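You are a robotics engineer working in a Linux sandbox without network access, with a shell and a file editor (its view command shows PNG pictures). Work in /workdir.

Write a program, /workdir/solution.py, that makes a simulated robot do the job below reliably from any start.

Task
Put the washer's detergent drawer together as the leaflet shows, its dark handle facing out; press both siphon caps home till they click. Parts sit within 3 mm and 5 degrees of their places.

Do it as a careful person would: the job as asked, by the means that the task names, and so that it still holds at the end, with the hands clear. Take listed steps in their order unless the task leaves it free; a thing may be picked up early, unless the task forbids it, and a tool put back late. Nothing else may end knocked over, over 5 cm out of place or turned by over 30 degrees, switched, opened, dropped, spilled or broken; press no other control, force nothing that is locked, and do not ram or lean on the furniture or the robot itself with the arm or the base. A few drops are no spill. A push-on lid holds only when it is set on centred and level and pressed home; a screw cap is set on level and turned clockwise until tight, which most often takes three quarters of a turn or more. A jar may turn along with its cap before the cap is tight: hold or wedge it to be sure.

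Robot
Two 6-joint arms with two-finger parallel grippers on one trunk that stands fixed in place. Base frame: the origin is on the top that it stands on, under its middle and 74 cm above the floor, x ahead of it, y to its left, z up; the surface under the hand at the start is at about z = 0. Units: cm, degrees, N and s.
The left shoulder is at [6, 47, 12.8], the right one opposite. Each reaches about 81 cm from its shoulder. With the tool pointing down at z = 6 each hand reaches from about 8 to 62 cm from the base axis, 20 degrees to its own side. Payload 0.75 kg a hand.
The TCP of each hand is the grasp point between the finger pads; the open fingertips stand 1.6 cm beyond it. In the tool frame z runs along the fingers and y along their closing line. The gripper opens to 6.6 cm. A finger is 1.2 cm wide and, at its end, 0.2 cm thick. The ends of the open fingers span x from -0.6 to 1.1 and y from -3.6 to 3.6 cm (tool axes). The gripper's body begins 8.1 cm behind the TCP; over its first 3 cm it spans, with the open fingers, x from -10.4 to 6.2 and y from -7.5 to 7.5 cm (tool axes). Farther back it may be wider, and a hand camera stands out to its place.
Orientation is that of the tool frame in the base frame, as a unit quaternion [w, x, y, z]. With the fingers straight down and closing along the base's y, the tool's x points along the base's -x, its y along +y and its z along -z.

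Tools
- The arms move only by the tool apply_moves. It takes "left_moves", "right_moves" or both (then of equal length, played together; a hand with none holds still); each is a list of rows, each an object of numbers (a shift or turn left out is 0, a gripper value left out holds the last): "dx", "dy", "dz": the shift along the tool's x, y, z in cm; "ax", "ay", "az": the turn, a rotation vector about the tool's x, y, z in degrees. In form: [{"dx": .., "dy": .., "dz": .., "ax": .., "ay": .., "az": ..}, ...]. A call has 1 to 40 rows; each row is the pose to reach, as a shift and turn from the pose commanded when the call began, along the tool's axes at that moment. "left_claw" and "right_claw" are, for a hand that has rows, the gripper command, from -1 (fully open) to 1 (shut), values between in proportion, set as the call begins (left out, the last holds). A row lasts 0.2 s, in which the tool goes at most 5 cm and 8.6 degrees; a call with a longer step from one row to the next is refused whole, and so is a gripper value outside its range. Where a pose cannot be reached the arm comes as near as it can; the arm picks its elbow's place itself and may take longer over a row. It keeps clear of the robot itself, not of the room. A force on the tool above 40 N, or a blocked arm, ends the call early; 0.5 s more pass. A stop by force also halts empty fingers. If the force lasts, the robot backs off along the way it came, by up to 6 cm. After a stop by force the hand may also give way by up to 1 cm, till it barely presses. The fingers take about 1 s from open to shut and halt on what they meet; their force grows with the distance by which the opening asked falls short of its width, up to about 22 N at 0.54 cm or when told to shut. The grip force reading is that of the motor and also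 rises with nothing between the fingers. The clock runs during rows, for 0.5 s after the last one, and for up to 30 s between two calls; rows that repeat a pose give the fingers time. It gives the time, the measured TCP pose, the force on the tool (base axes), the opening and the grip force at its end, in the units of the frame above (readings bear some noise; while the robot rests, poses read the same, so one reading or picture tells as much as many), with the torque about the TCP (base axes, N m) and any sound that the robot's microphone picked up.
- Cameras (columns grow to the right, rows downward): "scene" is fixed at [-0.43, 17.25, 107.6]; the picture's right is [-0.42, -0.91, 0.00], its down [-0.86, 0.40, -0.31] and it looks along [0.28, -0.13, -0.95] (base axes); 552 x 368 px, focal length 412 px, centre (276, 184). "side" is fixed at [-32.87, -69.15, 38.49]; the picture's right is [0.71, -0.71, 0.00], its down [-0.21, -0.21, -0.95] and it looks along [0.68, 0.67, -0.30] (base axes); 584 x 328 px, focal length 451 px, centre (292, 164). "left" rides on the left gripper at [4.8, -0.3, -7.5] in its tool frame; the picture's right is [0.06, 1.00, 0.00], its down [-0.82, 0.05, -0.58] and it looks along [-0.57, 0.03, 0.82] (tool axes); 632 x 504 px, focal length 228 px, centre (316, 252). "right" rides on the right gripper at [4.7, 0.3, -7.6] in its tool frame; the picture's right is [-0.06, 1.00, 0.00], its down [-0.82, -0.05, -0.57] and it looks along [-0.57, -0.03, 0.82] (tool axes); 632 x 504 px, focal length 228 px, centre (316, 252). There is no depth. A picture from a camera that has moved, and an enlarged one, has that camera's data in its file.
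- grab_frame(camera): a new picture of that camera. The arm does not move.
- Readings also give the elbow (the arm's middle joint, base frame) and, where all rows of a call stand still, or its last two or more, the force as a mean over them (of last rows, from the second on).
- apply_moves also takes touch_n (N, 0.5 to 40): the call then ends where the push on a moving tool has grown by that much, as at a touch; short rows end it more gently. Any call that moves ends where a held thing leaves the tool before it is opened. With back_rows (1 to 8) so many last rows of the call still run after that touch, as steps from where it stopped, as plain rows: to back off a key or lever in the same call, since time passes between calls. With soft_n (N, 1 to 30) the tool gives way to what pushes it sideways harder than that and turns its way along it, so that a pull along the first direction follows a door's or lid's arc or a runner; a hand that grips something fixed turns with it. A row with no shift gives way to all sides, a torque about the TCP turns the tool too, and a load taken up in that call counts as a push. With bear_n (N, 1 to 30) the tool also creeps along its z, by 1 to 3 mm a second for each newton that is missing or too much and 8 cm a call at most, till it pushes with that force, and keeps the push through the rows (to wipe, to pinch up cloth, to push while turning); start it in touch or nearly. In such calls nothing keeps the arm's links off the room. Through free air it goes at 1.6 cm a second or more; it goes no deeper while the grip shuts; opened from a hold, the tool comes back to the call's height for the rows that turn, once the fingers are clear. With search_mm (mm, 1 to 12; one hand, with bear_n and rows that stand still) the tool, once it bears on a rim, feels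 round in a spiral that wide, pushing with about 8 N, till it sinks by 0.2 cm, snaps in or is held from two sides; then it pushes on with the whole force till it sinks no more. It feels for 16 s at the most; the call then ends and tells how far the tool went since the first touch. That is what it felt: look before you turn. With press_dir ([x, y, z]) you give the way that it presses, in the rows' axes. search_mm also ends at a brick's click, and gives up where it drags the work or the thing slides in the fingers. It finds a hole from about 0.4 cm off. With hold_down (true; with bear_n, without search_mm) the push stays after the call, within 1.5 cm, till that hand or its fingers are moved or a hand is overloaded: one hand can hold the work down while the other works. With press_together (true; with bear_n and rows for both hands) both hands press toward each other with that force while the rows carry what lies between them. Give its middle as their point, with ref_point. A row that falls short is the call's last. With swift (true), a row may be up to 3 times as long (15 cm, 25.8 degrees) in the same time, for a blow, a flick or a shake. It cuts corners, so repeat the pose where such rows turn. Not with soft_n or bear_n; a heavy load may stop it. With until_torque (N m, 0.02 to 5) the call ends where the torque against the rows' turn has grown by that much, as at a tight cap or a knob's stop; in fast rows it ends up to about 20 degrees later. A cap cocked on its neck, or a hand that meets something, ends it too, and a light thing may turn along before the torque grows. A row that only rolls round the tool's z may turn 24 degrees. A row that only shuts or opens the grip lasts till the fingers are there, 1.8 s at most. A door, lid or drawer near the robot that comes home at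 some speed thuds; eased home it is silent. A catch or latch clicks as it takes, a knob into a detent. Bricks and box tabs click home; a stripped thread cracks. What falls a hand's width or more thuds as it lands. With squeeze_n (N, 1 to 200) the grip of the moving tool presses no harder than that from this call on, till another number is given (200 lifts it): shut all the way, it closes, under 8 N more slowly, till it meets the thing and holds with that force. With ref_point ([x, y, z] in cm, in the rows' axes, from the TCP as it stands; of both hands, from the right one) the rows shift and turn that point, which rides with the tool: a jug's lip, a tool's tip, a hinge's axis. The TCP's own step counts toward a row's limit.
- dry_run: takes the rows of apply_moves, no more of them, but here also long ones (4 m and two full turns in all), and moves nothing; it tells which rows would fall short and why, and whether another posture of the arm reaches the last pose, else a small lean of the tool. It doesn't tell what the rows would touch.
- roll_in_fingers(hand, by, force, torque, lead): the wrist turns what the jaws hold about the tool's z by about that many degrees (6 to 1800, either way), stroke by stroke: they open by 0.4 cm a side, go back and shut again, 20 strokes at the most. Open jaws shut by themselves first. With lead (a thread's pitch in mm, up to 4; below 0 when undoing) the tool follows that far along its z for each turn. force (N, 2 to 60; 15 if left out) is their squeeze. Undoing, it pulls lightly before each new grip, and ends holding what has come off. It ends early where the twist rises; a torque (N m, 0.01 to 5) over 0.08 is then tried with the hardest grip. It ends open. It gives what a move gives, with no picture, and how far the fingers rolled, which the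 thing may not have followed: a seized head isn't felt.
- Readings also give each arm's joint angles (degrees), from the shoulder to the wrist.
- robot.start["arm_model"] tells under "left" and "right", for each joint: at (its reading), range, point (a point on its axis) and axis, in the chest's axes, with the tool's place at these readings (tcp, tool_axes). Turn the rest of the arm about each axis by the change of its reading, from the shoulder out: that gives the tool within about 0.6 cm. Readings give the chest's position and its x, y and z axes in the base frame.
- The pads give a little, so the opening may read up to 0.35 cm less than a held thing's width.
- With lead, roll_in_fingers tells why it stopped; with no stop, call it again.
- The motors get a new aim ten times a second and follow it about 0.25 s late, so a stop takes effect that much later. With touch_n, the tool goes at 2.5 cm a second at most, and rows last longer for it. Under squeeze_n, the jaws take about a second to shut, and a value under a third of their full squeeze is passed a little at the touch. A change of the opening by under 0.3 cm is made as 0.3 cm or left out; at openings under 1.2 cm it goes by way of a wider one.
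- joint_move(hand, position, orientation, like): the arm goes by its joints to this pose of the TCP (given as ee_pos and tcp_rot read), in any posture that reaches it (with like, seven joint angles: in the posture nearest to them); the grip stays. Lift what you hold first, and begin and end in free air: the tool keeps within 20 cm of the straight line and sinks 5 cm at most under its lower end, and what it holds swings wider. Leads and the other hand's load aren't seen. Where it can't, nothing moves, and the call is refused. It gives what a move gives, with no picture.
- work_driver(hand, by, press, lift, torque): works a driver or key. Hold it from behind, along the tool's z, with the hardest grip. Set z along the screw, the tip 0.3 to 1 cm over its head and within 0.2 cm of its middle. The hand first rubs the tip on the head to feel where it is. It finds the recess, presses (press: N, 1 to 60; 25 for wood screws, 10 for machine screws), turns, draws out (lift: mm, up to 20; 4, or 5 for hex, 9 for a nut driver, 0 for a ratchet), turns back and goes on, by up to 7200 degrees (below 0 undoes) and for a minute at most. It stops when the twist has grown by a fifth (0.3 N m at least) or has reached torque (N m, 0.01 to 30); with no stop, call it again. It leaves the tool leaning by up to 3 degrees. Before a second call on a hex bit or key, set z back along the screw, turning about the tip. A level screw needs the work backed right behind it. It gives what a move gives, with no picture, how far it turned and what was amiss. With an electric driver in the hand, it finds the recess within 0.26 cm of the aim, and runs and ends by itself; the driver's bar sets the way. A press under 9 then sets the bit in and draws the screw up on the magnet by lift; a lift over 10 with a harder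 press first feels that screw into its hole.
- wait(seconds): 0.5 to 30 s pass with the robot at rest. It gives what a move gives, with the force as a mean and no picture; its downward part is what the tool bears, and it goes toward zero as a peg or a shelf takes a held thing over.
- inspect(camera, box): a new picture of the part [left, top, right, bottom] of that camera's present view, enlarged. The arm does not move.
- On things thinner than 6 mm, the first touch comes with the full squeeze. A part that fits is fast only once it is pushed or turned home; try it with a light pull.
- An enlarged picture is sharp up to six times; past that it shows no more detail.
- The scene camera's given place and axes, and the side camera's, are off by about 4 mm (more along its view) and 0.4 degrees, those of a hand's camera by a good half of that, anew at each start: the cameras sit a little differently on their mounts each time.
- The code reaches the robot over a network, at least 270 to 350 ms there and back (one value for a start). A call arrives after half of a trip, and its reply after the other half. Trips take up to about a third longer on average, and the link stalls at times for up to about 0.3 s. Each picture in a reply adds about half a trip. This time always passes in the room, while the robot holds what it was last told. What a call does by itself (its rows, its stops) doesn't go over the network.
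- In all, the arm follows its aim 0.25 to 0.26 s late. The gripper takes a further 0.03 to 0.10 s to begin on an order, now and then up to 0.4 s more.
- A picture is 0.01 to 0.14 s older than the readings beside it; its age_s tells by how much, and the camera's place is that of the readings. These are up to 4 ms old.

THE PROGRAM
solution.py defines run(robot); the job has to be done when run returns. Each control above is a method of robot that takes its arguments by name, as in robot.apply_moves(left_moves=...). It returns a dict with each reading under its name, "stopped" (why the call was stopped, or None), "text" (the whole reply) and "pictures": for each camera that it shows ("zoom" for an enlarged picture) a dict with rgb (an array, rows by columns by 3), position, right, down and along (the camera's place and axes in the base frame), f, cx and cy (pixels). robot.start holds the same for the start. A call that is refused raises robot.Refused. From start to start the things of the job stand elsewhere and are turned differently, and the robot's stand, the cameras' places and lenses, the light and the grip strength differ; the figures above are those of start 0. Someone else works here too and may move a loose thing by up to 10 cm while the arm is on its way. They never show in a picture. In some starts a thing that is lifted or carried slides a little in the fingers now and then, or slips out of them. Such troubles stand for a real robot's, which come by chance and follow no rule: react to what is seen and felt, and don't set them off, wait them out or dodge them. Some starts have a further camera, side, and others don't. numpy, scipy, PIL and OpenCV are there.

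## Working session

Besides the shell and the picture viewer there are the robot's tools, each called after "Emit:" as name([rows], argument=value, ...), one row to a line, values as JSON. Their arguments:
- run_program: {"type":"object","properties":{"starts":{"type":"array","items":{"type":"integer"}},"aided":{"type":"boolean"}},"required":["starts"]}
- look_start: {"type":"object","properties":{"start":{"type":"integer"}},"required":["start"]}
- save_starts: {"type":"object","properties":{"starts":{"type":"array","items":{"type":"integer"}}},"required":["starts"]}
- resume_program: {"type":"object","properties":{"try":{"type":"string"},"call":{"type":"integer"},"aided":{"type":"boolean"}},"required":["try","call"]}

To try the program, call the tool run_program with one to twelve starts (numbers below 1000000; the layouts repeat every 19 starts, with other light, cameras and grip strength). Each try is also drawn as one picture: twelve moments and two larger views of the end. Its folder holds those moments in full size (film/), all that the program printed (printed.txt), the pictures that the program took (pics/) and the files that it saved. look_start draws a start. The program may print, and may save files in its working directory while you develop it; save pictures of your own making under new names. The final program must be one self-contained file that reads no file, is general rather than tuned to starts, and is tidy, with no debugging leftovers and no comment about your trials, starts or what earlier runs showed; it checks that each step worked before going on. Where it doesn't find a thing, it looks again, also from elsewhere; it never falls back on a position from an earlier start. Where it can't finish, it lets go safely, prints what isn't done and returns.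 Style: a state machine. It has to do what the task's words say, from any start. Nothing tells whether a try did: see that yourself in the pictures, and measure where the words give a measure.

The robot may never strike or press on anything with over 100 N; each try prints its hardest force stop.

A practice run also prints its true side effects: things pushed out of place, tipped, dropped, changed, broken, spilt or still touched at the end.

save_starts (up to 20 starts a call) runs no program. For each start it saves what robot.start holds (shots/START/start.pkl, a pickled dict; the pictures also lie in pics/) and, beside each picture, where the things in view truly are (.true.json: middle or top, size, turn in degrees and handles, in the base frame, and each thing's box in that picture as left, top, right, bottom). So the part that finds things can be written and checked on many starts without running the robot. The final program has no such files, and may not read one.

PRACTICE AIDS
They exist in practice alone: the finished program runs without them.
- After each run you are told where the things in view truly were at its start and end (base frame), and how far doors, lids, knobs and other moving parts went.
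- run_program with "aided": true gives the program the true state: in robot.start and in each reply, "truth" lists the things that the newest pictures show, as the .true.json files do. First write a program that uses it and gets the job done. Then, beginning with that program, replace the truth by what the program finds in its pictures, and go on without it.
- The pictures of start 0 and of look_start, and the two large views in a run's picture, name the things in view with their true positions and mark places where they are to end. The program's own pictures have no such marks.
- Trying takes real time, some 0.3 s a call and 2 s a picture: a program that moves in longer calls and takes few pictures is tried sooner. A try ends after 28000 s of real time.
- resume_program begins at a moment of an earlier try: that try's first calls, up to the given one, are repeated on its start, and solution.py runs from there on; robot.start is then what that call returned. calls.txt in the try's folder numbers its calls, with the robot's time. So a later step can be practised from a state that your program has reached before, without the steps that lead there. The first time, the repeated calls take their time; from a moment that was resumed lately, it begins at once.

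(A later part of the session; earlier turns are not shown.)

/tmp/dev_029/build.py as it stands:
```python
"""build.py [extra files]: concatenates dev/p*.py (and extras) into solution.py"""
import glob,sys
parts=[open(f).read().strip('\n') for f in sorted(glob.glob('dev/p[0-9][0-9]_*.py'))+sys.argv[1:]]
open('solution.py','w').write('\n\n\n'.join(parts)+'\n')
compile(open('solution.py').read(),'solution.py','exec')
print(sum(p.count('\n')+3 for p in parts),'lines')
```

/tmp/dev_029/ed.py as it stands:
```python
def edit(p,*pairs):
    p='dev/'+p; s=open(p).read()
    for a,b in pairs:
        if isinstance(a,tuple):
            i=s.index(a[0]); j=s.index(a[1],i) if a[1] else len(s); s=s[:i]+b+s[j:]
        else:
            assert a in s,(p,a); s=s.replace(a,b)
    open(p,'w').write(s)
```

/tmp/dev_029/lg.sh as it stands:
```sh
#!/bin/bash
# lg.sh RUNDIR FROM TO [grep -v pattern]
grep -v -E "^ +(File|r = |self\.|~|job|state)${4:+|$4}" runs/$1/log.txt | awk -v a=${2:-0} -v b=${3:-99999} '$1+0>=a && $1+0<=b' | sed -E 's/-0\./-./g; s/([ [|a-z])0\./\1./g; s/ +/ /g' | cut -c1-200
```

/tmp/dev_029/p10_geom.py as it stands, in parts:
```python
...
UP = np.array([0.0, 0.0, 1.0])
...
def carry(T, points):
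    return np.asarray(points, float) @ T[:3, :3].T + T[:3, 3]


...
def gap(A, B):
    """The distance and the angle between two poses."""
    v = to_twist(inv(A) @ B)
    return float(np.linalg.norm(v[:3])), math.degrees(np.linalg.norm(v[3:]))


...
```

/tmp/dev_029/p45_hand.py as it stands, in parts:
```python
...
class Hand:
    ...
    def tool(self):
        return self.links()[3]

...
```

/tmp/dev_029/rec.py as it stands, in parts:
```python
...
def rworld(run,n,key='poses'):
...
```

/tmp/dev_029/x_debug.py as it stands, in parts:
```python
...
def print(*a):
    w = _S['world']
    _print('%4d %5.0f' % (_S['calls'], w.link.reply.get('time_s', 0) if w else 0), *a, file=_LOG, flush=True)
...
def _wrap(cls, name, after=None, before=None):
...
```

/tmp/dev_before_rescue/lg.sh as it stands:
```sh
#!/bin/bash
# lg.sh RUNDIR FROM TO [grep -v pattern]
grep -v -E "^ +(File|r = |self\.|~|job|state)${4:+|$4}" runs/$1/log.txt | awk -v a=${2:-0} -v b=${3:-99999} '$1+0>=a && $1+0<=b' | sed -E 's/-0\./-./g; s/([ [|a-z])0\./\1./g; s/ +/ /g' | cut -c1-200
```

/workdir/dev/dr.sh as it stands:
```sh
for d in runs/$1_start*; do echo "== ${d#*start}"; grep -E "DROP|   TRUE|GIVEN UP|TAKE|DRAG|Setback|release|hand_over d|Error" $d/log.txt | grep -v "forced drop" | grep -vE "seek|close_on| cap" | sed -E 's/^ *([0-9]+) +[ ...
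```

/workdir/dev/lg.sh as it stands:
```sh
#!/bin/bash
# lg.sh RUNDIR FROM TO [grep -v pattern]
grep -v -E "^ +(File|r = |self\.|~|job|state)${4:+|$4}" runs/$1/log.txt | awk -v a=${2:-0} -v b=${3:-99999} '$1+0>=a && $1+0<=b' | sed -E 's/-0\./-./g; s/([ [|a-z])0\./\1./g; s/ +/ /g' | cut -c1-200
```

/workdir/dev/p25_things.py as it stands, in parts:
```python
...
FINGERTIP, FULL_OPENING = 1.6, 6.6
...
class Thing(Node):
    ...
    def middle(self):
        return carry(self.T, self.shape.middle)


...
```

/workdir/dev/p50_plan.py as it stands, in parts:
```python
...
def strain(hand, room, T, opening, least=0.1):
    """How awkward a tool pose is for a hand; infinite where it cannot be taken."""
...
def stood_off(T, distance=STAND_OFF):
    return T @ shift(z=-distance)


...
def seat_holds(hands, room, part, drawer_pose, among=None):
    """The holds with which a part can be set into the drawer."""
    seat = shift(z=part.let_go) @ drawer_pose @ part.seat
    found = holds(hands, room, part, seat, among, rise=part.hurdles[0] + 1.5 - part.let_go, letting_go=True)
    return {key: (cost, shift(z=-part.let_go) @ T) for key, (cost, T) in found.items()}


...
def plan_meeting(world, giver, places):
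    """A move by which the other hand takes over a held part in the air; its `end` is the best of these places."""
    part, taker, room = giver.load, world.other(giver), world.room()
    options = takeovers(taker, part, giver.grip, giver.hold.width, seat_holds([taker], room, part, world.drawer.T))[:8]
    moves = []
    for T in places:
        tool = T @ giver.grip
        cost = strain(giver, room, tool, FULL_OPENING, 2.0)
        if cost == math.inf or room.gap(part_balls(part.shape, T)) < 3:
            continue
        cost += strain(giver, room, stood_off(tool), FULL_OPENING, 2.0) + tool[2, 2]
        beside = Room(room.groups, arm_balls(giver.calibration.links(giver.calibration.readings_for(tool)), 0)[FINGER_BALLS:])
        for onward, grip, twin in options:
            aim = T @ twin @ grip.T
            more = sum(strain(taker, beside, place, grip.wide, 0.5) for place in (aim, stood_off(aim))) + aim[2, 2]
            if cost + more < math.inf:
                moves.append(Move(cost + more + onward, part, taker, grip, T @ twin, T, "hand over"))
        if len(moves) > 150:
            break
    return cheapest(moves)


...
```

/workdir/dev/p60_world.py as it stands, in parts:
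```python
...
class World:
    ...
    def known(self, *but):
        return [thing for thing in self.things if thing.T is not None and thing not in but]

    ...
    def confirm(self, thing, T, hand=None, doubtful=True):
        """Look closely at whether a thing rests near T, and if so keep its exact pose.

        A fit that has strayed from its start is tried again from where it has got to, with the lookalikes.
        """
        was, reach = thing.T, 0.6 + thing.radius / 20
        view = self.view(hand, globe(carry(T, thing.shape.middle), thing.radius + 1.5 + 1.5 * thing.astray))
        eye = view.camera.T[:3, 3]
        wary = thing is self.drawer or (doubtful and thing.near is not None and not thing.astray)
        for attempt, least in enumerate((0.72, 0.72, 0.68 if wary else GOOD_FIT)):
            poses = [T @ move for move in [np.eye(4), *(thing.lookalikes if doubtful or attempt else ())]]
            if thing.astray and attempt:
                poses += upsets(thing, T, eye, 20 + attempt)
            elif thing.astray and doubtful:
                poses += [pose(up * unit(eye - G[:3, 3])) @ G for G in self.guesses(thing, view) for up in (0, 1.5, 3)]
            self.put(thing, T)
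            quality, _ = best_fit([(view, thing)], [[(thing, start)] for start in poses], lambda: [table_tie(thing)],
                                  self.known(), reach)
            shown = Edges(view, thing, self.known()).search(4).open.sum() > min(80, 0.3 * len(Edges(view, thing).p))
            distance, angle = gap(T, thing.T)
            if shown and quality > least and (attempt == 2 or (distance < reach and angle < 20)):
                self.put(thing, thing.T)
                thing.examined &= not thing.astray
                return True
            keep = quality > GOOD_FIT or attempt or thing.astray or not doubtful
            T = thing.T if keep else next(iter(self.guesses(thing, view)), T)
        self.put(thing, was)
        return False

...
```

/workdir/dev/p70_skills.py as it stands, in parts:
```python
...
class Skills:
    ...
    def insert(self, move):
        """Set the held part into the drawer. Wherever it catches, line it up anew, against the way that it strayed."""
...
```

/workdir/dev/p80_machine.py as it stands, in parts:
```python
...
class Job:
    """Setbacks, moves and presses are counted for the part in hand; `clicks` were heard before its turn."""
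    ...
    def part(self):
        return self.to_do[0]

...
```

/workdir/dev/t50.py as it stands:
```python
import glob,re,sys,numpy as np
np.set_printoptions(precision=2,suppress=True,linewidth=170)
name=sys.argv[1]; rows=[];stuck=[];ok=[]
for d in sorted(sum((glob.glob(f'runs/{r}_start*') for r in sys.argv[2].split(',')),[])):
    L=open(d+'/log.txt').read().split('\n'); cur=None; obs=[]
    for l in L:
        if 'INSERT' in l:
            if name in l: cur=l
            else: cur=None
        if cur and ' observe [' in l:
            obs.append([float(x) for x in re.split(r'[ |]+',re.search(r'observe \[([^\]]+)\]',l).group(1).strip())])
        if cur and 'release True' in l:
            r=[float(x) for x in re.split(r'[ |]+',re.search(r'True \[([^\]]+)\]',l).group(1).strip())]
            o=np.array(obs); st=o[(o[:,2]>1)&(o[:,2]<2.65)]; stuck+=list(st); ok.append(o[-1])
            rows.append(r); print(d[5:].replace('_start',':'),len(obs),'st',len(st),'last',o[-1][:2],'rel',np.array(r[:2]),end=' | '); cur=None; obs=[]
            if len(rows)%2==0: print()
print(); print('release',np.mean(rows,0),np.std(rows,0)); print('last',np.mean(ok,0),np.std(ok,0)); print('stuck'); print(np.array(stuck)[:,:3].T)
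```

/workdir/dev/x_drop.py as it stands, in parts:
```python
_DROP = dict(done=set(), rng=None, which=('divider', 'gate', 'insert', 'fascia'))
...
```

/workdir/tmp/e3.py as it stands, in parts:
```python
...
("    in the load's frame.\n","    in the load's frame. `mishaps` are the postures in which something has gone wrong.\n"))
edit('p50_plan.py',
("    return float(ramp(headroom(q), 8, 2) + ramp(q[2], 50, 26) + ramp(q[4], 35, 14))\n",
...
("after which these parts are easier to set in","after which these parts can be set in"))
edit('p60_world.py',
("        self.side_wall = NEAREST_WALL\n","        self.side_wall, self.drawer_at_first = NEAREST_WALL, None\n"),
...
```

```bash
cd /workdir && python - <<'E'
import sys; sys.path.insert(0,'dev')
from ed import edit
edit('p60_world.py',
 ('''                                  self.known(), reach)
            shown''','''                                  self.known(), reach, loyal=thing.astray)
            shown'''))
edit('p50_plan.py',
 ('''        cost += strain(giver, room, stood_off(tool), FULL_OPENING, 2.0) + tool[2, 2]
''','''        swing = abs(np.cross(carry(T, part.core) - tool[:3, 3], UP) @ tool[:3, 1]) / 3 + gap(part.T, T)[1] / 60
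        cost += strain(giver, room, stood_off(tool), FULL_OPENING, 2.0) + tool[2, 2] + swing
'''))
E
cat > dev/x_drop2.py <<'E'
_init = Job.__init__
def _init2(self, robot):
    _init(self, robot)
    rng = np.random.default_rng(int(abs(robot.start['pictures']['scene']['position'][1]) * 1000))
    plates = self.to_do[2:5]; k = int(rng.integers(3))
    self.to_do = plates[:k + 1] + [self.to_do[-1]]
    _DROP['which'] = (plates[k].name, 'fascia')
Job.__init__ = _init2
MOST_SETBACKS = 7
_wrap(World, 'sits', lambda s, r, p: '%s %s' % (p.name, r))
E
python dev/build.py dev/x_debug.py dev/x_drop.py dev/x_drop2.py
```

```text
2595 lines
```

Emit:
run_program(starts=[0,1,2,3,4,5,6,8,9,10,13,17], aided=true)

```text
start 0: the program ran to its end; ended at 1513 s after 592 calls; force stops 0; side effects: none; picture: runs/033_start0/film.png
truly, at the start (base frame, cm): detergent drawer body middle [21.8, -3.4, 2.2], turned -67.0 degrees; divider wall middle [25.0, 21.8, 3.7], turned -85.0 degrees; divider wall middle [25.7, 12.8, 3.7], turned -85.0 degrees; liquid gate middle [25.4, 17.3, 3.7], turned -85.0 degrees; softener insert middle [24.2, -33.2, 2.9], turned -7.0 degrees; bleach insert middle [46.3, -31.1, 2.9], turned -148.0 degrees; drawer fascia middle [27.1, -23.1, 3.0], turned 1.0 degrees; blue siphon cap middle [39.0, 10.0, 1.1], turned -75.0 degrees; green siphon cap middle [8.5, -27.1, 1.1], turned 56.0 degrees; slotted holder middle [25.4, 17.3, 1.1], turned -85.0 degrees
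truly, at the end (base frame, cm): detergent drawer body middle [24.9, -3.6, 2.2], turned -77.0 degrees; divider wall middle [25.0, 21.8, 3.7], turned -86.0 degrees; divider wall middle [26.6, -3.7, 2.9], turned 13.0 degrees; liquid gate middle [25.4, 17.3, 3.7], turned -86.0 degrees; softener insert middle [24.2, -33.2, 2.9], turned -7.0 degrees; bleach insert middle [46.3, -31.1, 2.9], turned -148.0 degrees; drawer fascia middle [15.0, -5.8, 3.8], turned -77.0 degrees; blue siphon cap middle [39.0, 10.0, 1.1], turned -75.0 degrees; green siphon cap middle [8.5, -27.1, 1.1], turned 56.0 degrees; slotted holder middle [25.4, 17.3, 1.1], turned -86.0 degrees
calls 592 real 2030 seated 0

start 1: the program ran to its end; ended at 865 s after 383 calls; force stops 0; side effects: none; picture: runs/033_start1/film.png
truly, at the start (base frame, cm): detergent drawer body middle [23.5, -0.2, 2.2], turned -81.0 degrees; divider wall middle [24.3, 27.0, 3.7], turned -110.0 degrees; divider wall middle [21.2, 18.5, 3.7], turned -110.0 degrees; liquid gate middle [22.7, 22.8, 3.7], turned -110.0 degrees; softener insert middle [20.2, -37.7, 2.9], turned -6.0 degrees; bleach insert middle [-1.2, -17.5, 2.9], turned 96.0 degrees; drawer fascia middle [13.5, -24.5, 3.0], turned -90.0 degrees; blue siphon cap middle [6.6, -10.5, 1.1], turned -29.0 degrees; green siphon cap middle [28.0, -21.5, 1.1], turned -174.0 degrees; slotted holder middle [22.7, 22.8, 1.1], turned -110.0 degrees; leaflet middle [48.6, 7.3, 13.3], turned -88.0 degrees
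truly, at the end (base frame, cm): detergent drawer body middle [23.6, -0.3, 2.2], turned -81.0 degrees; divider wall middle [25.0, -2.8, 3.3], turned 99.0 degrees; divider wall middle [24.2, 2.5, 3.3], turned -81.0 degrees; liquid gate middle [24.7, 5.7, 3.3], turned -171.0 degrees; softener insert middle [20.2, -37.7, 2.9], turned -6.0 degrees; bleach insert middle [-1.2, -17.5, 2.9], turned 96.0 degrees; drawer fascia middle [13.6, -1.8, 3.8], turned -81.0 degrees; blue siphon cap middle [6.6, -10.5, 1.1], turned -29.0 degrees; green siphon cap middle [28.0, -21.5, 1.1], turned -174.0 degrees; slotted holder middle [22.7, 22.8, 1.1], turned -111.0 degrees
calls 383 real 1110 seated 4

start 2: the program ran to its end; ended at 1127 s after 427 calls; force stops 0; side effects: none; picture: runs/033_start2/film.png
truly, at the start (base frame, cm): detergent drawer body middle [18.8, 2.9, 2.2], turned -94.0 degrees; divider wall middle [10.6, 26.3, 3.7], turned -63.0 degrees; divider wall middle [14.7, 18.3, 3.7], turned -63.0 degrees; liquid gate middle [12.6, 22.3, 3.7], turned -63.0 degrees; softener insert middle [4.6, -18.9, 2.9], turned -61.0 degrees; bleach insert middle [23.5, -17.1, 2.9], turned 38.0 degrees; drawer fascia middle [36.6, -27.9, 3.0], turned -174.0 degrees; blue siphon cap middle [13.8, -27.0, 1.1], turned -91.0 degrees; green siphon cap middle [30.5, -15.2, 1.1], turned 92.0 degrees; leaflet middle [44.1, 3.0, 13.3], turned -90.0 degrees; slotted holder middle [12.6, 22.3, 1.1], turned -63.0 degrees
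truly, at the end (base frame, cm): detergent drawer body middle [20.8, 3.7, 2.2], turned -100.0 degrees; divider wall middle [22.2, 6.2, 3.3], turned -100.0 degrees; divider wall middle [21.3, 0.8, 3.3], turned -100.0 degrees; liquid gate middle [12.3, 22.9, 3.7], turned -63.0 degrees; softener insert middle [4.6, -18.9, 2.9], turned -61.0 degrees; bleach insert middle [23.5, -17.1, 2.9], turned 38.0 degrees; drawer fascia middle [38.2, -26.7, 1.1], turned -176.0 degrees; blue siphon cap middle [13.8, -27.0, 1.1], turned -91.0 degrees; green siphon cap middle [30.5, -15.2, 1.1], turned 92.0 degrees; slotted holder middle [12.4, 22.7, 1.1], turned -63.0 degrees
calls 427 real 1603 seated 2

start 3: the program ran to its end; ended at 718 s after 313 calls; force stops 0; side effects: none; picture: runs/033_start3/film.png
truly, at the start (base frame, cm): detergent drawer body middle [32.4, 1.2, 2.2], turned 87.0 degrees; divider wall middle [33.2, 24.5, 3.7], turned -87.0 degrees; divider wall middle [33.6, 15.5, 3.7], turned -87.0 degrees; liquid gate middle [33.4, 20.0, 3.7], turned -87.0 degrees; softener insert middle [39.4, -13.7, 2.9], turned -175.0 degrees; bleach insert middle [30.6, -18.6, 2.9], turned -66.0 degrees; drawer fascia middle [11.5, -27.6, 3.0], turned -9.0 degrees; blue siphon cap middle [26.8, -32.1, 1.1], turned 149.0 degrees; green siphon cap middle [42.6, -26.1, 1.1], turned 12.0 degrees; slotted holder middle [33.4, 20.0, 1.1], turned -87.0 degrees; leaflet middle [56.8, -1.6, 13.3], turned -91.0 degrees
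truly, at the end (base frame, cm): detergent drawer body middle [32.2, 1.1, 2.2], turned 87.0 degrees; divider wall middle [31.0, -1.5, 3.3], turned -93.0 degrees; divider wall middle [31.3, 3.9, 3.3], turned 87.0 degrees; liquid gate middle [33.4, 20.1, 3.7], turned -87.0 degrees; softener insert middle [39.4, -13.7, 2.9], turned -175.0 degrees; bleach insert middle [30.6, -18.6, 2.9], turned -66.0 degrees; drawer fascia middle [42.3, 0.6, 3.8], turned 87.0 degrees; blue siphon cap middle [26.8, -32.1, 1.1], turned 149.0 degrees; green siphon cap middle [42.6, -26.1, 1.1], turned 12.0 degrees; slotted holder middle [33.4, 20.1, 1.1], turned -87.0 degrees
calls 313 real 887 seated 3

start 4: the program ran to its end; ended at 768 s after 323 calls; force stops 0; side effects: none; picture: runs/033_start4/film.png
truly, at the start (base frame, cm): detergent drawer body middle [22.7, -3.0, 2.2], turned -172.0 degrees; divider wall middle [31.5, 24.8, 3.7], turned -70.0 degrees; divider wall middle [34.5, 16.3, 3.7], turned -70.0 degrees; liquid gate middle [33.0, 20.5, 3.7], turned -70.0 degrees; softener insert middle [41.9, -19.8, 2.9], turned -36.0 degrees; bleach insert middle [38.4, -38.9, 2.9], turned 119.0 degrees; drawer fascia middle [25.3, -19.8, 3.0], turned 11.0 degrees; blue siphon cap middle [46.8, -38.0, 1.1], turned -129.0 degrees; green siphon cap middle [36.6, -29.7, 1.1], turned 104.0 degrees; slotted holder middle [33.0, 20.5, 1.1], turned -70.0 degrees; leaflet middle [59.2, 3.9, 13.3], turned -89.0 degrees
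truly, at the end (base frame, cm): detergent drawer body middle [22.7, -3.2, 2.2], turned -173.0 degrees; divider wall middle [25.5, -3.8, 3.3], turned -173.0 degrees; divider wall middle [20.2, -4.7, 3.3], turned 7.0 degrees; liquid gate middle [32.9, 20.7, 3.7], turned -70.0 degrees; softener insert middle [41.9, -19.8, 2.9], turned -36.0 degrees; bleach insert middle [38.4, -38.9, 2.9], turned 119.0 degrees; drawer fascia middle [21.4, 6.9, 3.8], turned -173.0 degrees; blue siphon cap middle [46.8, -38.0, 1.1], turned -129.0 degrees; green siphon cap middle [36.6, -29.7, 1.1], turned 104.0 degrees; slotted holder middle [32.9, 20.7, 1.1], turned -70.0 degrees
calls 323 real 1021 seated 3

start 5: the program ran to its end; ended at 779 s after 338 calls; force stops 0; side effects: none; picture: runs/033_start5/film.png
truly, at the start (base frame, cm): detergent drawer body middle [36.2, 3.2, 2.2], turned -96.0 degrees; divider wall middle [40.1, 28.6, 3.7], turned -100.0 degrees; divider wall middle [38.6, 19.7, 3.7], turned -100.0 degrees; liquid gate middle [39.3, 24.1, 3.7], turned -100.0 degrees; softener insert middle [34.7, -13.4, 2.9], turned -97.0 degrees; bleach insert middle [32.7, -20.8, 2.9], turned 95.0 degrees; drawer fascia middle [23.5, -21.4, 3.0], turned -109.0 degrees; blue siphon cap middle [48.5, -22.8, 1.1], turned 62.0 degrees; green siphon cap middle [45.7, -11.8, 1.1], turned 114.0 degrees; slotted holder middle [39.3, 24.1, 1.1], turned -100.0 degrees; leaflet middle [64.4, 6.3, 13.3], turned -90.0 degrees
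truly, at the end (base frame, cm): detergent drawer body middle [36.3, 2.9, 2.2], turned -96.0 degrees; divider wall middle [37.7, 5.5, 3.3], turned 84.0 degrees; divider wall middle [37.1, 0.1, 3.3], turned -96.0 degrees; liquid gate middle [39.0, 8.4, 3.3], turned 174.0 degrees; softener insert middle [34.7, -13.4, 2.9], turned -97.0 degrees; bleach insert middle [32.7, -20.8, 2.9], turned 95.0 degrees; drawer fascia middle [26.2, 4.1, 3.8], turned -96.0 degrees; blue siphon cap middle [48.5, -22.8, 1.1], turned 62.0 degrees; green siphon cap middle [45.7, -11.8, 1.1], turned 114.0 degrees; slotted holder middle [39.3, 24.2, 1.1], turned -100.0 degrees
calls 338 real 1021 seated 4

start 6: the program ran to its end; ended at 2316 s after 1082 calls; force stops 0; side effects: soapbox front is still touched; picture: runs/033_start6/film.png
truly, at the start (base frame, cm): detergent drawer body middle [29.7, 2.8, 2.2], turned -88.0 degrees; divider wall middle [34.3, 27.2, 3.7], turned -52.0 degrees; divider wall middle [39.9, 20.1, 3.7], turned -52.0 degrees; liquid gate middle [37.1, 23.6, 3.7], turned -52.0 degrees; softener insert middle [47.0, -7.4, 2.9], turned 86.0 degrees; bleach insert middle [43.8, -20.6, 2.9], turned 45.0 degrees; drawer fascia middle [29.1, -18.6, 3.0], turned 7.0 degrees; blue siphon cap middle [22.2, -8.7, 1.0], turned -131.0 degrees; green siphon cap middle [47.1, 4.4, 1.1], turned -124.0 degrees; slotted holder middle [37.1, 23.6, 1.1], turned -52.0 degrees; leaflet middle [63.7, 5.2, 13.3], turned -90.0 degrees
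truly, at the end (base frame, cm): detergent drawer body middle [32.8, 1.5, 2.2], turned -85.0 degrees; divider wall middle [34.4, 27.4, 3.7], turned -53.0 degrees; divider wall middle [41.7, 14.1, 3.9], turned 95.0 degrees; liquid gate middle [37.3, 24.2, 3.7], turned -53.0 degrees; softener insert middle [47.2, -7.5, 2.9], turned 85.0 degrees; bleach insert middle [43.8, -20.6, 2.9], turned 45.0 degrees; drawer fascia middle [25.1, 47.0, 23.7], turned 1.0 degrees; blue siphon cap middle [10.8, -35.8, 1.0], turned 75.0 degrees; green siphon cap middle [47.1, 4.4, 1.1], turned -124.0 degrees; slotted holder middle [37.1, 23.9, 1.1], turned -53.0 degrees
calls 1082 real 3204 seated 0

start 8: the program ran to its end; ended at 618 s after 265 calls; force stops 0; side effects: none; picture: runs/033_start8/film.png
truly, at the start (base frame, cm): detergent drawer body middle [21.0, 7.5, 2.2], turned -116.0 degrees; divider wall middle [33.3, 35.2, 3.7], turned -62.0 degrees; divider wall middle [37.5, 27.3, 3.7], turned -62.0 degrees; liquid gate middle [35.4, 31.3, 3.7], turned -62.0 degrees; softener insert middle [6.4, -10.5, 2.9], turned 40.0 degrees; bleach insert middle [32.8, -21.8, 2.9], turned -55.0 degrees; drawer fascia middle [37.8, -9.4, 3.0], turned -3.0 degrees; blue siphon cap middle [40.1, 0.2, 1.1], turned -11.0 degrees; green siphon cap middle [42.4, -17.1, 1.1], turned -170.0 degrees; slotted holder middle [35.4, 31.3, 1.1], turned -62.0 degrees; leaflet middle [59.1, 8.0, 13.3], turned -90.0 degrees
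truly, at the end (base frame, cm): detergent drawer body middle [21.0, 7.3, 2.2], turned -116.0 degrees; divider wall middle [23.1, 9.3, 3.3], turned -116.0 degrees; divider wall middle [20.9, 4.4, 3.3], turned 64.0 degrees; liquid gate middle [35.2, 31.5, 3.7], turned -62.0 degrees; softener insert middle [6.4, -10.5, 2.9], turned 40.0 degrees; bleach insert middle [32.8, -21.8, 2.9], turned -55.0 degrees; drawer fascia middle [11.9, 11.7, 3.8], turned -116.0 degrees; blue siphon cap middle [40.1, 0.2, 1.1], turned -11.0 degrees; green siphon cap middle [42.4, -17.1, 1.1], turned -170.0 degrees; slotted holder middle [35.2, 31.4, 1.1], turned -62.0 degrees
calls 265 real 801 seated 3

start 9: the program ran to its end; ended at 1527 s after 589 calls; force stops 0; side effects: none; picture: runs/033_start9/film.png
truly, at the start (base frame, cm): detergent drawer body middle [21.8, -2.0, 2.2], turned -77.0 degrees; divider wall middle [24.0, 25.5, 3.7], turned -97.0 degrees; divider wall middle [22.8, 16.6, 3.7], turned -97.0 degrees; liquid gate middle [23.4, 21.1, 3.7], turned -97.0 degrees; softener insert middle [44.6, -13.2, 2.9], turned -84.0 degrees; bleach insert middle [33.0, -34.9, 2.9], turned 53.0 degrees; drawer fascia middle [19.8, -29.8, 3.0], turned -124.0 degrees; blue siphon cap middle [36.8, 16.3, 1.1], turned -70.0 degrees; green siphon cap middle [36.2, -25.2, 1.1], turned 118.0 degrees; slotted holder middle [23.4, 21.1, 1.1], turned -97.0 degrees; leaflet middle [59.2, 7.0, 13.3], turned -90.0 degrees
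truly, at the end (base frame, cm): detergent drawer body middle [25.1, 0.7, 2.2], turned -53.0 degrees; divider wall middle [24.0, 25.5, 3.7], turned -97.0 degrees; divider wall middle [40.0, -20.5, 2.9], turned -113.0 degrees; liquid gate middle [23.4, 21.1, 3.7], turned -97.0 degrees; softener insert middle [44.6, -13.2, 2.9], turned -84.0 degrees; bleach insert middle [33.0, -34.9, 2.9], turned 53.0 degrees; drawer fascia middle [12.4, -23.0, 3.0], turned 52.0 degrees; blue siphon cap middle [36.8, 16.3, 1.1], turned -70.0 degrees; green siphon cap middle [36.2, -25.2, 1.1], turned 118.0 degrees; slotted holder middle [23.4, 21.1, 1.1], turned -97.0 degrees
calls 589 real 2128 seated 0

start 10: the program ran to its end; ended at 857 s after 358 calls; force stops 0; side effects: none; picture: runs/033_start10/film.png
truly, at the start (base frame, cm): detergent drawer body middle [22.6, -0.9, 2.2], turned -98.0 degrees; divider wall middle [27.4, 21.6, 3.7], turned -92.0 degrees; divider wall middle [27.0, 12.6, 3.7], turned -92.0 degrees; liquid gate middle [27.2, 17.1, 3.7], turned -92.0 degrees; softener insert middle [54.8, -21.3, 2.9], turned -82.0 degrees; bleach insert middle [46.8, -32.7, 2.9], turned 155.0 degrees; drawer fascia middle [17.1, -29.5, 3.0], turned 166.0 degrees; blue siphon cap middle [41.4, 6.1, 1.1], turned 97.0 degrees; green siphon cap middle [31.5, -19.0, 1.1], turned 68.0 degrees; leaflet middle [55.5, 8.7, 13.3], turned -90.0 degrees; slotted holder middle [27.2, 17.1, 1.1], turned -92.0 degrees
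truly, at the end (base frame, cm): detergent drawer body middle [25.4, -1.4, 2.2], turned -115.0 degrees; divider wall middle [27.5, 0.6, 3.3], turned 65.0 degrees; divider wall middle [25.1, -4.3, 3.3], turned 65.0 degrees; liquid gate middle [27.1, 17.4, 3.7], turned -92.0 degrees; softener insert middle [54.8, -21.3, 2.9], turned -82.0 degrees; bleach insert middle [46.8, -32.7, 2.9], turned 155.0 degrees; drawer fascia middle [16.2, 2.9, 3.8], turned -115.0 degrees; blue siphon cap middle [41.4, 6.1, 1.1], turned 97.0 degrees; green siphon cap middle [31.5, -19.0, 1.1], turned 68.0 degrees; slotted holder middle [27.1, 17.4, 1.1], turned -92.0 degrees
calls 358 real 1093 seated 3

start 13: the program ran to its end; ended at 1076 s after 421 calls; force stops 0; side effects: none; picture: runs/033_start13/film.png
truly, at the start (base frame, cm): detergent drawer body middle [32.9, -5.6, 2.2], turned -83.0 degrees; divider wall middle [34.7, 25.6, 3.7], turned -125.0 degrees; divider wall middle [29.6, 18.2, 3.7], turned -125.0 degrees; liquid gate middle [32.1, 21.9, 3.7], turned -125.0 degrees; softener insert middle [54.8, -31.8, 2.9], turned -58.0 degrees; bleach insert middle [44.7, -24.6, 2.9], turned 167.0 degrees; drawer fascia middle [23.7, -27.0, 3.0], turned 139.0 degrees; blue siphon cap middle [46.4, 11.3, 1.1], turned -29.0 degrees; green siphon cap middle [44.9, -31.8, 1.1], turned 21.0 degrees; slotted holder middle [32.1, 21.9, 1.1], turned -125.0 degrees; leaflet middle [62.8, 0.1, 13.3], turned -86.0 degrees
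truly, at the end (base frame, cm): detergent drawer body middle [32.0, -1.6, 2.2], turned -85.0 degrees; divider wall middle [33.2, -4.2, 3.3], turned 95.0 degrees; divider wall middle [32.9, 1.2, 3.3], turned 95.0 degrees; liquid gate middle [33.6, 4.3, 3.3], turned -175.0 degrees; softener insert middle [54.8, -31.8, 2.9], turned -58.0 degrees; bleach insert middle [44.7, -24.6, 2.9], turned 167.0 degrees; drawer fascia middle [22.0, -2.4, 3.8], turned -85.0 degrees; blue siphon cap middle [46.4, 11.3, 1.1], turned -29.0 degrees; green siphon cap middle [44.9, -31.8, 1.1], turned 21.0 degrees; slotted holder middle [32.1, 21.9, 1.1], turned -125.0 degrees
calls 421 real 1389 seated 4

start 17: the program ran to its end; ended at 617 s after 251 calls; force stops 0; side effects: none; picture: runs/033_start17/film.png
truly, at the start (base frame, cm): detergent drawer body middle [32.8, -0.6, 2.2], turned 91.0 degrees; divider wall middle [29.8, 31.3, 3.7], turned -76.0 degrees; divider wall middle [32.0, 22.6, 3.7], turned -76.0 degrees; liquid gate middle [30.9, 27.0, 3.7], turned -76.0 degrees; softener insert middle [50.0, -16.1, 2.9], turned 13.0 degrees; bleach insert middle [61.2, -21.1, 2.9], turned 160.0 degrees; drawer fascia middle [24.0, -22.7, 3.0], turned 22.0 degrees; blue siphon cap middle [38.4, -29.5, 1.1], turned -15.0 degrees; green siphon cap middle [42.8, -15.3, 1.1], turned -71.0 degrees; slotted holder middle [30.9, 27.0, 1.1], turned -76.0 degrees; leaflet middle [62.2, 13.9, 13.3], turned -84.0 degrees
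truly, at the end (base frame, cm): detergent drawer body middle [33.0, -0.4, 2.2], turned 91.0 degrees; divider wall middle [29.8, 31.4, 3.7], turned -76.0 degrees; divider wall middle [32.0, 2.3, 3.3], turned 91.0 degrees; liquid gate middle [30.9, 27.1, 3.7], turned -76.0 degrees; softener insert middle [50.0, -16.1, 2.9], turned 13.0 degrees; bleach insert middle [61.2, -21.1, 2.9], turned 160.0 degrees; drawer fascia middle [43.1, -0.2, 3.8], turned 91.0 degrees; blue siphon cap middle [38.4, -29.5, 1.1], turned -15.0 degrees; green siphon cap middle [42.8, -15.3, 1.1], turned -71.0 degrees; slotted holder middle [30.9, 27.1, 1.1], turned -76.0 degrees
calls 251 real 791 seated 2
```

```bash
cd /workdir; bash dev/dr.sh 033 | sed -E 's/T \[[^;]*z\[0.8, 6.6\] \[/T [/g; s/[0-9]+ seat [a-z]+ (left|right); //g' | cut -c1-1100; python dev/t50.py fascia 033 | tail -7 | cut -c1-150
```

```text
== 0
; 73 DROP divider low 8.1; T [26.1, -4.0, 2.9] y25.0 t92 z[0.3, 5.5]; 99 !cannot see how the divider has fallen.; 120 !right arm was stopped: stopped in row 4 (right hand): the held thing left the to; 137 HO divider right; 147 !fingers have not closed on the divider.; 158 HO divider right; 170 !fingers have not closed on the divider.; 182 HO divider right; 191 !fingers have not closed on the divider.; 212 HO divider right; 224 !right arm was stopped: stopped in row 6 (right hand): the held thing left the to; 249 HO divider right; 261 !right arm was stopped: stopped in row 15 (right hand): the held thing left the t; 261 GIVEN UP divider; 291 DROP fascia low 9.6; T [21.3, -10.2, 5.5] y-39.0 t90 z[4.4, 6.6]; 311 HO fascia right; 329 HO fascia left; 341 hand_over done ; 347 shove drawer right; 361 !right hand does not get to its aim.; 367 shove drawer right; 381 !right hand does not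 get to its aim.; 387 shove drawer right; 401 !right hand does not get to its aim.; 407 shove drawer right x4; 475 !drawer is not where it was.; 537 !drawer is not where it was. x2; 590 !no hand

== 1
; 99 REL True; 143 REL True; 162 DROP gate low 9.0; T [27.7, 14.4, 0.2] y-142.0 t90 z[0.0, 0.3]; 180 DRAG drag gate left; 200 HO gate left; 220 HO gate right; 234 hand_over done ; 278 REL True; 287 park fascia right; 301 DROP fascia low 6.0; T [14.5, -23.8, 3.0] y-91.0 t0 z[0.0, 6.0]; 312 park fascia right; 377 REL True

== 10
; 100 REL True; 119 DROP divider low 7.9; T [24.4, 2.8, 3.3] y101.0 t6 z[0.4, 6.2] [23.2, -3.8, 3.3] y82.0 t0 z[0.4, 6.2]; 183 REL True; 192 shove drawer right x3; 251 park fascia right; 262 DROP fascia low 3.8; T [17.3, -23.5, 3.0] y-138.0 t0 z[0.0, 6.0]; 272 park fascia right; 350 REL True

== 13
; 60 shove drawer left; 120 REL True; 166 REL True; 185 DROP gate low 7.9; T [34.2, 10.1, 0.2] y-163.0 t90 z[0.0, 0.3]; 210 DRAG drag gate left; 241 !cannot see how the gate has fallen. x2; 264 HO gate left; 288 HO gate right; 299 hand_over done ; 340 REL True; 363 DROP fascia low 8.6; T [23.9, -22.3, 3.0] y166.0 t0 z[0.0, 6.0]; 415 REL True

== 17
; 77 DROP divider low 9.0; T [33.2, 17.4, 0.2] y-81.0 t90 z[0.0, 0.3]; 90 HO divider left; 108 HO divider right; 123 hand_over done ; 157 REL True; 181 DROP fascia low 8.4; T [36.6, -4.9, 6.0] y-175.0 t17 z[0.4, 11.7]; 244 REL True

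== 2
; 105 REL True; 126 DROP divider low 7.3; T [20.0, 5.4, 3.3] y-94.0 t0 z[0.4, 6.2] [19.7, 0.1, 3.3] y-94.0 t0 z[0.4, 6.2]; 182 REL True; 191 shove drawer left; 211 park fascia right; 224 DROP fascia low 17.6; T [30.0, -26.7, 1.1] y-137.0 t90 z[0.0, 2.2]; 248 HO fascia right; 272 !fascia is not to be seen.; 290 HO fascia left; 298 !fingers have not closed on the fascia.; 318 HO fascia left; 327 !fingers have not closed on the fascia.; 346 !fascia is not to be seen. x2; 373 HO fascia left; 383 !fingers have not closed on the fascia.; 402 HO fascia left; 410 !fingers have not closed on the fascia.

== 3
; 99 REL True; 119 DROP divider low 9.7; T [32.6, 6.5, 5.0] y-86.0 t51 z[1.5, 8.4] [31.4, 3.8, 3.3] y87.0 t0 z[0.4, 6.2]; 139 HO divider left; 157 HO divider right; 169 hand_over done ; 210 REL True; 221 park fascia right; 232 DROP fascia low 5.1; T [11.6, -27.8, 3.0] y-10.0 t0 z[0.0, 6.0]; 243 park fascia right; 307 REL True

== 4
; 107 REL True; 129 DROP divider low 9.1; T [34.9, 8.6, 0.2] y-104.0 t90 z[0.0, 0.3] [20.2, -4.6, 3.3] y8.0 t0 z[0.4, 6.2]; 148 HO divider left; 165 HO divider right; 176 hand_over done ; 212 REL True; 234 DROP fascia low 9.5; T [23.5, -19.4, 1.1] y-4.0 t90 z[0.0, 2.2]; 254 HO fascia right; 272 HO fascia left; 283 hand_over done ; 317 REL True

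== 5
; 103 REL True; 148 REL True; 167 DROP gate low 8.8; T [39.7, 22.0, 3.7] y-88.0 t0 z[0.8, 6.6]; 218 REL True; 242 DROP fascia low 7.5; T [21.5, 4.3, 1.1] y-94.0 t90 z[0.0, 2.2]; 264 HO fascia left; 282 HO fascia right; 293 hand_over done ; 330 REL True

== 6
; 81 DROP divider low 9.2; T [35.4, 11.6, 4.6] y92.0 t88 z[2.4, 6.8]; 100 HO divider left; 104 !divider is not where it was.; 115 !no hand; 126 HO divider right; 139 !right hand does not get to its aim.; 151 HO divider right; 154 !divider is not where it was.; 164 !no hand; 176 HO divider left; 189 !left hand does not get to its aim.; 209 HO divider left; 218 !fingers have not closed on the divider.; 218 GIVEN UP divider; 245 DROP fascia low 8.0; T [25.7, -11.2, 3.0] y-25.0 t40 z[0.0, 6.0]; 271 DRAG drag fascia right; 297 HO fascia right; 323 HO fascia left; 332 !fingers have not closed on the fascia.; 349 HO fascia left; 361 hand_over done ; 530 !fascia does not go in. x2; 889 !fascia does not go in.

== 8
; 105 REL True; 123 DROP divider low 9.9; T [20.9, 4.5, 3.3] y64.0 t0 z[0.4, 6.2]; 172 REL True; 195 DROP fascia low 7.5; T [36.1, -8.8, 5.2] y-29.0 t14 z[0.0, 10.3]; 259 REL True

== 9
; 74 DROP divider low 8.5; T [22.2, 10.1, 0.2] y-79.0 t90 z[0.0, 0.3]; 87 HO divider left; 101 !left hand does not get to its aim.; 113 HO divider left; 144 HO divider right; 156 hand_over done ; 187 !divider is not to be seen. x6; 292 GIVEN UP divider; 313 park fascia right; 326 DROP fascia low 4.0; T [20.2, -22.9, 1.1] y-57.0 t90 z[0.0, 2.2]; 344 HO fascia right; 362 HO fascia left; 376 hand_over done ; 382 shove drawer right x9; 569 !no hand

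033:13 4 st 0 last [-0.09  0.16] rel [-0.1   0.23] | 033:17 4 st 0 last [-0.11 -0.18] rel [-0.08 -0.18] | 
033:3 4 st 0 last [ 0.11 -0.1 ] rel [ 0.09 -0.09] | 033:4 4 st 0 last [-0.02 -0.07] rel [-0.01 -0.14] | 
033:5 4 st 0 last [-0.17  0.11] rel [0.08 0.21] | 033:8 4 st 0 last [ 0.06 -0.07] rel [ 0.04 -0.16] | 

release [ 0.01 -0.02  0.   -0.64 -0.19  0.17] [0.07 0.17 0.11 0.39 0.26 0.25]
last [-0.03 -0.04 -0.01 -0.11 -0.15  0.01] [0.08 0.11 0.09 0.39 0.25 0.28]
stuckTraceback (most recent call last):
  File "/workdir/dev/t50.py", line 17, in <module>
    print(); print('release',np.mean(rows,0),np.std(rows,0)); print('last',np.mean(ok,0),np.std(ok,0)); print('stuck'); print(np.array(stuck)[:,:3].T)
                                                                                                                              ~~~~~~~~~~~~~~~^^^^^^
IndexError: too many indices for array: array is 1-dimensional, but 2 were indexed
```

```bash
cd /workdir && bash dev/lg.sh 033_start2 246 330 'confirm drawer|get_clear|Setback|set_command' | cut -c1-130; echo; bash dev/lg.sh 033_start6 332 420 'confirm drawer|get_clear|Setback|set_command| at ' | cut -c1-130| head -24; bash dev/lg.sh 033_start6 1060 1090 ' at ' | cut -c1-130 | tail -8
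```

```text
 248 604 look fascia [ 29.3 -26. .8 -. -1. -. ] drift [-.02 -.05 -.01|.0 -.0 .0] 90:r fa.93
 248 604 examine fascia [ 29.3 -26. 1.3 -. -1. -. ] 
 248 604 sits fascia False 
 248 604 TAKE hand over fascia right cost 5.9 lean 1>1
 251 612 look fascia [ 29.4 -26. 1.1 . -1. -. ] drift [.01 .01 -.11|-.0 -.0 -.0] 91:r fa.96
 253 614 look fascia [ 29.5 -26. 1.1 -. -1. -. ] drift [.02 .02 -.12|-.0 -.0 -.0] 92:r fa.96
 257 622 close_on w 5.92 TRUE [30.2, -26.8, 1.1] y-136.0 t90 z[.0, 2.2] 
 257 622 take opening 5.92 slip [-.03 .00 .35|.0 -.1 .0] 
 266 654 locate fascia True [30.02 3.66 22.44 .38 -.86 -.35] q.80 93:l fa.75 | 94:l fa.84
 272 682 locate fascia False [39.49 7.45 31.31 .81 -.48 .32] q.38 95:l fa.27 | 96:l fa.32
 272 682 !! hand_over the fascia is not to be seen 
 290 739 locate fascia True [30.89 -1.25 26.32 -.02 .69 .72] q.89 99:l fa.90 | 100:l fa.91
 290 739 TAKE hand over fascia left cost 4.5 lean 59>59
 293 747 look fascia [30.7 -1.1 26.3 -. .7 .7] drift [.02 .03 -.00|-.0 .0 .0] 101:l fa.89
 295 749 look fascia [30.7 -1.2 26.3 -. .7 .7] drift [.02 .03 -.00|-.0 .0 -.0] 102:l fa.67
 298 755 !! close_on the fingers have not closed on the fascia 
 318 814 locate fascia True [32.98 11.41 29.05 -.52 .61 .6 ] q.68 105:l fa.77 | 106:l fa.87
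 318 814 TAKE hand over fascia left cost 4.7 lean 38>38
 322 826 look fascia [33.2 11.8 28.8 -.5 .6 .6] drift [-.02 .08 .01|-.0 -.0 -.0] 107:l fa.84
 324 829 look fascia [33.2 11.8 28.8 -.5 .6 .6] drift [-.03 .09 .01|-.0 -.0 -.0] 108:l fa.69
 327 836 !! close_on the fingers have not closed on the fascia 

 332 890 !! close_on the fingers have not closed on the fascia 
 349 941 locate fascia True [26.28 6.05 29.66 -.36 .51 .78] q.60 135:l fa.81 | 136:l fa.65
 349 941 TAKE hand over fascia left cost .0 lean 31>31
 353 954 look fascia [26.4 6.3 29.6 -.4 .5 .8] drift [.04 -.03 .01|.0 .0 .0] 137:l fa.84
 355 956 look fascia [26.2 6.2 29.7 -.4 .5 .8] drift [.01 -.03 .02|.0 .0 .0] 138:l fa.53
 358 962 close_on w 1.70 TRUE [26.8, 5.8, 29.7] y-137.0 t142 z[23.4, 36.0] 
 358 962 take opening 1.70 slip [-.08 .00 -.02|-.0 -.1 .0] 
 361 968 hand_over done 
 367 985 INSERT seat fascia left cost .4 lean 0>24 q [ 68. 17. 103. 10. 39. 158.]
 375 1010 observe [.15 -.16 6.23|-.2 -.1 -.2] grip [.08 -.02 .01|.5 -.4 .1] dr [ 32.5 2.5 -85.8] q.78 141:l dr.85 fa.82 | 142:r dr
 379 1015 observe [.13 -.16 4.84|-.6 .2 .2] grip [.00 -.02 .03|.7 -.5 .2] dr [ 32.5 2.4 -85.8] q.82 143:l dr.76 fa.82 | 144:r dr.6
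 389 1033 observe [.42 .07 3.05|.8 -.2 .1] grip [-.59 -.01 -.05|.1 .2 -.1] dr [ 32.5 2.4 -85.8] q.74 145:l dr.69 fa.49 | 146:r dr.
 394 1044 observe [-.02 .08 2.68|.8 -.2 .3] grip [-.12 -.02 .01|.2 2.3 .0] dr [ 32.2 2.4 -85.8] q.90 147:l dr.71 fa.85 | 148:r dr.
 398 1050 observe [-.22 -.58 4.70|.1 -1.0 .2] grip [.09 -.02 -.00|.5 .7 .3] dr [ 32.4 2.4 -85.8] q.83 149:l dr.76 fa.84 | 150:r dr
 407 1067 observe [.43 .07 3.27|.4 -.4 -.3] grip [-.61 -.01 -.05|.0 1.3 .0] dr [ 32.3 2.4 -85.8] q.77 151:l dr.68 fa.50 | 152:r dr
 412 1078 observe [-.04 -.28 2.75|.6 -.2 .0] grip [-.26 -.02 .06|.1 2.7 .1] dr [ 32.3 2.4 -85.8] q.79 153:l dr.71 fa.84 | 154:r dr
 416 1085 observe [-.33 -.56 4.49|-.6 -.4 -.3] grip [-.06 -.02 .05|.7 1.3 .4] dr [ 32. 2.4 -85.7] q.77 155:l dr.72 fa.84 | 156:r d
1065 2271 get_clear left fascia 
1066 2272 get_clear right None 
1067 2274 get_clear left fascia 
1076 2294 !! touch_down the left hand does not get to its aim 
1080 2307 get_clear right None 
1082 2316 Not done: the blue cap is not in; the green cap is not in; the right divider is not in; the left divider is not in; the 
1082 2316 
1082 2316 calls 1082 real 3204 seated 0
```

```bash
cd /workdir && bash dev/lg.sh 033_start9 113 205 'confirm drawer|get_clear|Setback|set_command| at ' | cut -c1-130; echo; bash dev/lg.sh 033_start9 376 440 'get_clear|Setback|set_command| at |look' | cut -c1-130
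```

```text
 113 268 locate right divider True [22.62 6.93 .17 -.02 1. -.06] q.86 46:l ri.89 | 47:l ri.84
 113 268 examine right divider [22.6 6.9 .5 -. 1. -.1] 
 113 268 sits right divider False 
 113 268 TAKE hand over right divider left cost 4.9 lean 36>36
 117 282 look right divider [22.2 7. .3 -. 1. -. ] drift [-.07 .02 -.18|.0 -.1 -.0] 48:l ri.90
 119 285 look right divider [22.2 7.1 .3 -. 1. -. ] drift [-.06 -.07 -.18|.0 -.1 .0] 49:l ri.87
 123 294 close_on w 3.89 TRUE [24.0, 25.5, 3.7] y-97.0 t0 z[.8, 6.6] [22.1, 10.0, .2] y-38.0 t90 z[.0, .3] 
 123 294 take opening 3.89 slip [.06 .00 -.03|.0 .2 .0] 
 125 297 look drawer [ 22.7 -3.6 -77.2] drift [.30 -.08 .32|-.0 .2 .1] 50:l dr.84
 135 334 locate right divider True [42.37 10.66 16.75 .77 -.25 -.59] q.87 51:r ri.93 | 52:r ri.73
 144 368 locate right divider True [28.3 9.37 22.6 .91 -.08 .4 ] q.67 53:r ri.71 | 54:r ri.71
 144 368 TAKE hand over right divider right cost -.5 lean 78>78
 148 383 look right divider [26.9 11. 22.7 .9 -.1 .4] drift [.03 .09 .00|-.0 .0 -.0] 55:r ri.66
 150 386 look right divider [27.1 10.6 22.6 .9 -.1 .4] drift [-.11 .07 .08|-.0 -.0 -.0] 56:r ri.60
 153 392 close_on w .20 TRUE [24.0, 25.5, 3.7] y-97.0 t0 z[.8, 6.6] [28.0, 10.1, 23.7] y43.0 t66 z[13.9, 33.6] 
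 153 392 take opening .20 slip [-.05 .00 .06|.0 .2 .0] 
 156 397 hand_over done 
 162 416 INSERT seat right divider right cost .2 lean 0>13 q [ 65. 28. 82. 9. 74. -126.]
 169 438 observe [-.18 .23 6.68|-.1 -.4 -.1] grip [-.05 .00 .06|.0 .2 .0] dr [ 22.7 -3.5 -77.6] q.42 59:r dr.95 ri.35 | 60:l dr.89
 173 449 observe [-.21 .13 5.25|.2 -.2 .7] grip [.01 .12 .09|.3 -.0 .1] dr [ 22.7 -3.4 -77.7] q.57 61:r dr.94 ri.55 | 62:l dr.88 r
 181 464 observe [-.10 -.02 3.27|.5 -.0 .0] grip [.01 .00 .09|.0 -.0 .0] dr [ 22.7 -3.5 -77.7] q.31 63:r dr.90 ri.37 | 64:l dr.91 
 187 481 !! observe the right divider is not to be seen 65:r dr.73 ri.40 | 66:l dr.68 ri.09
 191 496 look drawer [ 22.7 -3.6 -77.4] drift [.10 .11 .27|.1 .2 -.2] 67:r dr.97
 197 516 INSERT seat right divider right cost 3.8 lean 0>13 q [ 65. 28. 82. 8. 74. -126.]
 204 536 observe [.08 .09 6.91|-.3 -.5 .0] grip [.01 .00 .09|.0 -.0 .0] dr [ 22.6 -3.5 -77.5] q.43 70:r dr.97 ri.44 | 71:l dr.93 r

 376 1033 hand_over done 
 382 1052 confirm drawer True [ 22.8 -3.4 -77.6] 123:s dr.90
 382 1052 TAKE shove drawer right cost 4.6 lean 1>1
 393 1085 close_on w .26 TRUE [21.6, -2.7, 2.2] y-78.0 t0 z[.0, 4.4] [24.8, 48.2, 23.3] y-180.0 t46 z[14.3, 32.2] 
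 393 1085 take opening .26 slip [.05 .00 .01|-.0 .2 -.0] 
 402 1103 confirm drawer True [ 26.2 -4.4 -67.5] 127:s dr.91
 402 1103 TAKE shove drawer right cost 4.2 lean 1>1
 411 1130 close_on w .26 TRUE [25.1, -3.8, 2.2] y-67.0 t0 z[.0, 4.4] [24.7, 48.2, 23.3] y-180.0 t46 z[14.4, 32.3] 
 411 1130 take opening .26 slip [.05 .00 .06|-.0 .1 .0] 
 420 1146 confirm drawer True [ 26.1 -4. -59. ] 131:s dr.92
 420 1146 TAKE shove drawer right cost 5.3 lean 1>1
 429 1173 close_on w .26 TRUE [25.0, -3.6, 2.2] y-59.0 t0 z[.0, 4.4] [24.7, 48.2, 23.4] y-180.0 t46 z[14.4, 32.3] 
 429 1173 take opening .26 slip [-.07 .00 -.05|-.0 .2 .0] 
 438 1189 confirm drawer True [ 23.6 -3.6 -54.9] 135:s dr.96
 438 1189 TAKE shove drawer right cost 4.3 lean 1>1
```

```bash
cd /workdir && bash dev/lg.sh 033_start9 296 378 'get_clear|set_command| at |look|confirm drawer' | cut -c1-130; cat > dev/t55.py <<'E'
from rec import *
w=rworld('033_start9',123); p=w.parts[-1]; p.examined=True; p.lifted=True; rng=np.random.default_rng(0)
room=w.room(p); seats=seat_holds(w.hands,room,p,w.drawer.T)
print([(h.side,p.grips.index(g),round(c,1)) for (h,g),(c,_) in seats.items()])
print([(t.name,t.middle().round()) for t in w.known()], w.side_wall)
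E
python dev/t55.py; grep -h "TAKE.*fascia" runs/031_start123/log.txt runs/025_start*/log.txt | head -3
```

```text
 302 833 touch_down 
 311 850 confirm fascia True [ 20. -30.5 56.5] 104:s fa.70
 313 861 examine fascia [ 20.6 -30.7 -123.4] 
 313 861 TAKE park fascia right cost 7.0 lean 1>0
 322 880 close_on w 1.72 TRUE [19.7, -29.7, 3.0] y-124.0 t1 z[.0, 6.0] 
 322 880 take opening 1.72 slip [-.03 .00 .04|.0 .2 .0] 
 327 892 TRUE [20.2, -22.9, 1.1] y-57.0 t90 z[.0, 2.2]
 327 892 !! touch_down forced drop 
 327 892 Setback: forced drop.
 334 900 confirm fascia True [ 19.2 -23.6 4.2 .2 1. .1] 111:s fa.85
 334 900 seek fascia True astray=True TRUE [20.2, -22.9, 1.1] y-57.0 t90 z[.0, 2.2] 
 338 923 locate fascia True [ 20.57 -23.62 1.08 .01 -1. .04] q.77 112:r fa.71 | 113:r fa.88
 344 952 examine fascia [ 20.1 -23.9 1.7 . -1. .1] 
 344 952 sits fascia False 
 344 952 TAKE hand over fascia right cost 11.8 lean 19>19
 354 974 close_on w 5.94 TRUE [20.1, -22.9, 1.1] y-57.0 t90 z[.0, 2.2] 
 354 974 take opening 5.94 slip [-.12 .00 .40|-.0 .0 .0] 
 362 1002 locate fascia True [28.74 17.48 33.86 .87 -.15 .46] q.58 118:l fa.49 | 119:l fa.64
 362 1002 TAKE hand over fascia left cost 7.8 lean 18>18
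 373 1027 close_on w 1.72 TRUE [28.4, 18.8, 33.6] y12.0 t63 z[23.7, 43.4] 
 373 1027 take opening 1.72 slip [-.03 .00 .01|-.0 .0 .0] 
 376 1033 hand_over done 
[('right', 1, np.float64(3.6)), ('right', 16, np.float64(3.6))]
[('leaflet', array([57.,  6., 13.])), ('drawer', array([22., -4.,  1.])), ('holder', array([23., 20.,  1.])), ('blue cap', array([36., 15.,  1.])), ('green cap', array([ 36., -26.,   1.])), ('right divider', array([ 40., -21.,   3.])), ('left divider', array([24., 24.,  4.])), ('gate', array([23., 20.,  4.])), ('softener insert', array([ 44., -14.,   3.])), ('bleach insert', array([ 33., -35.,   3.])), ('fascia', array([24., 47., 24.]))] 59.5
 425   985 TAKE park fascia right cost 6.4 lean 1>0
 448  1035 TAKE seat fascia right cost 4.8 lean 46>46
 442   926 TAKE park fascia right cost 5.3 lean 12>12
```

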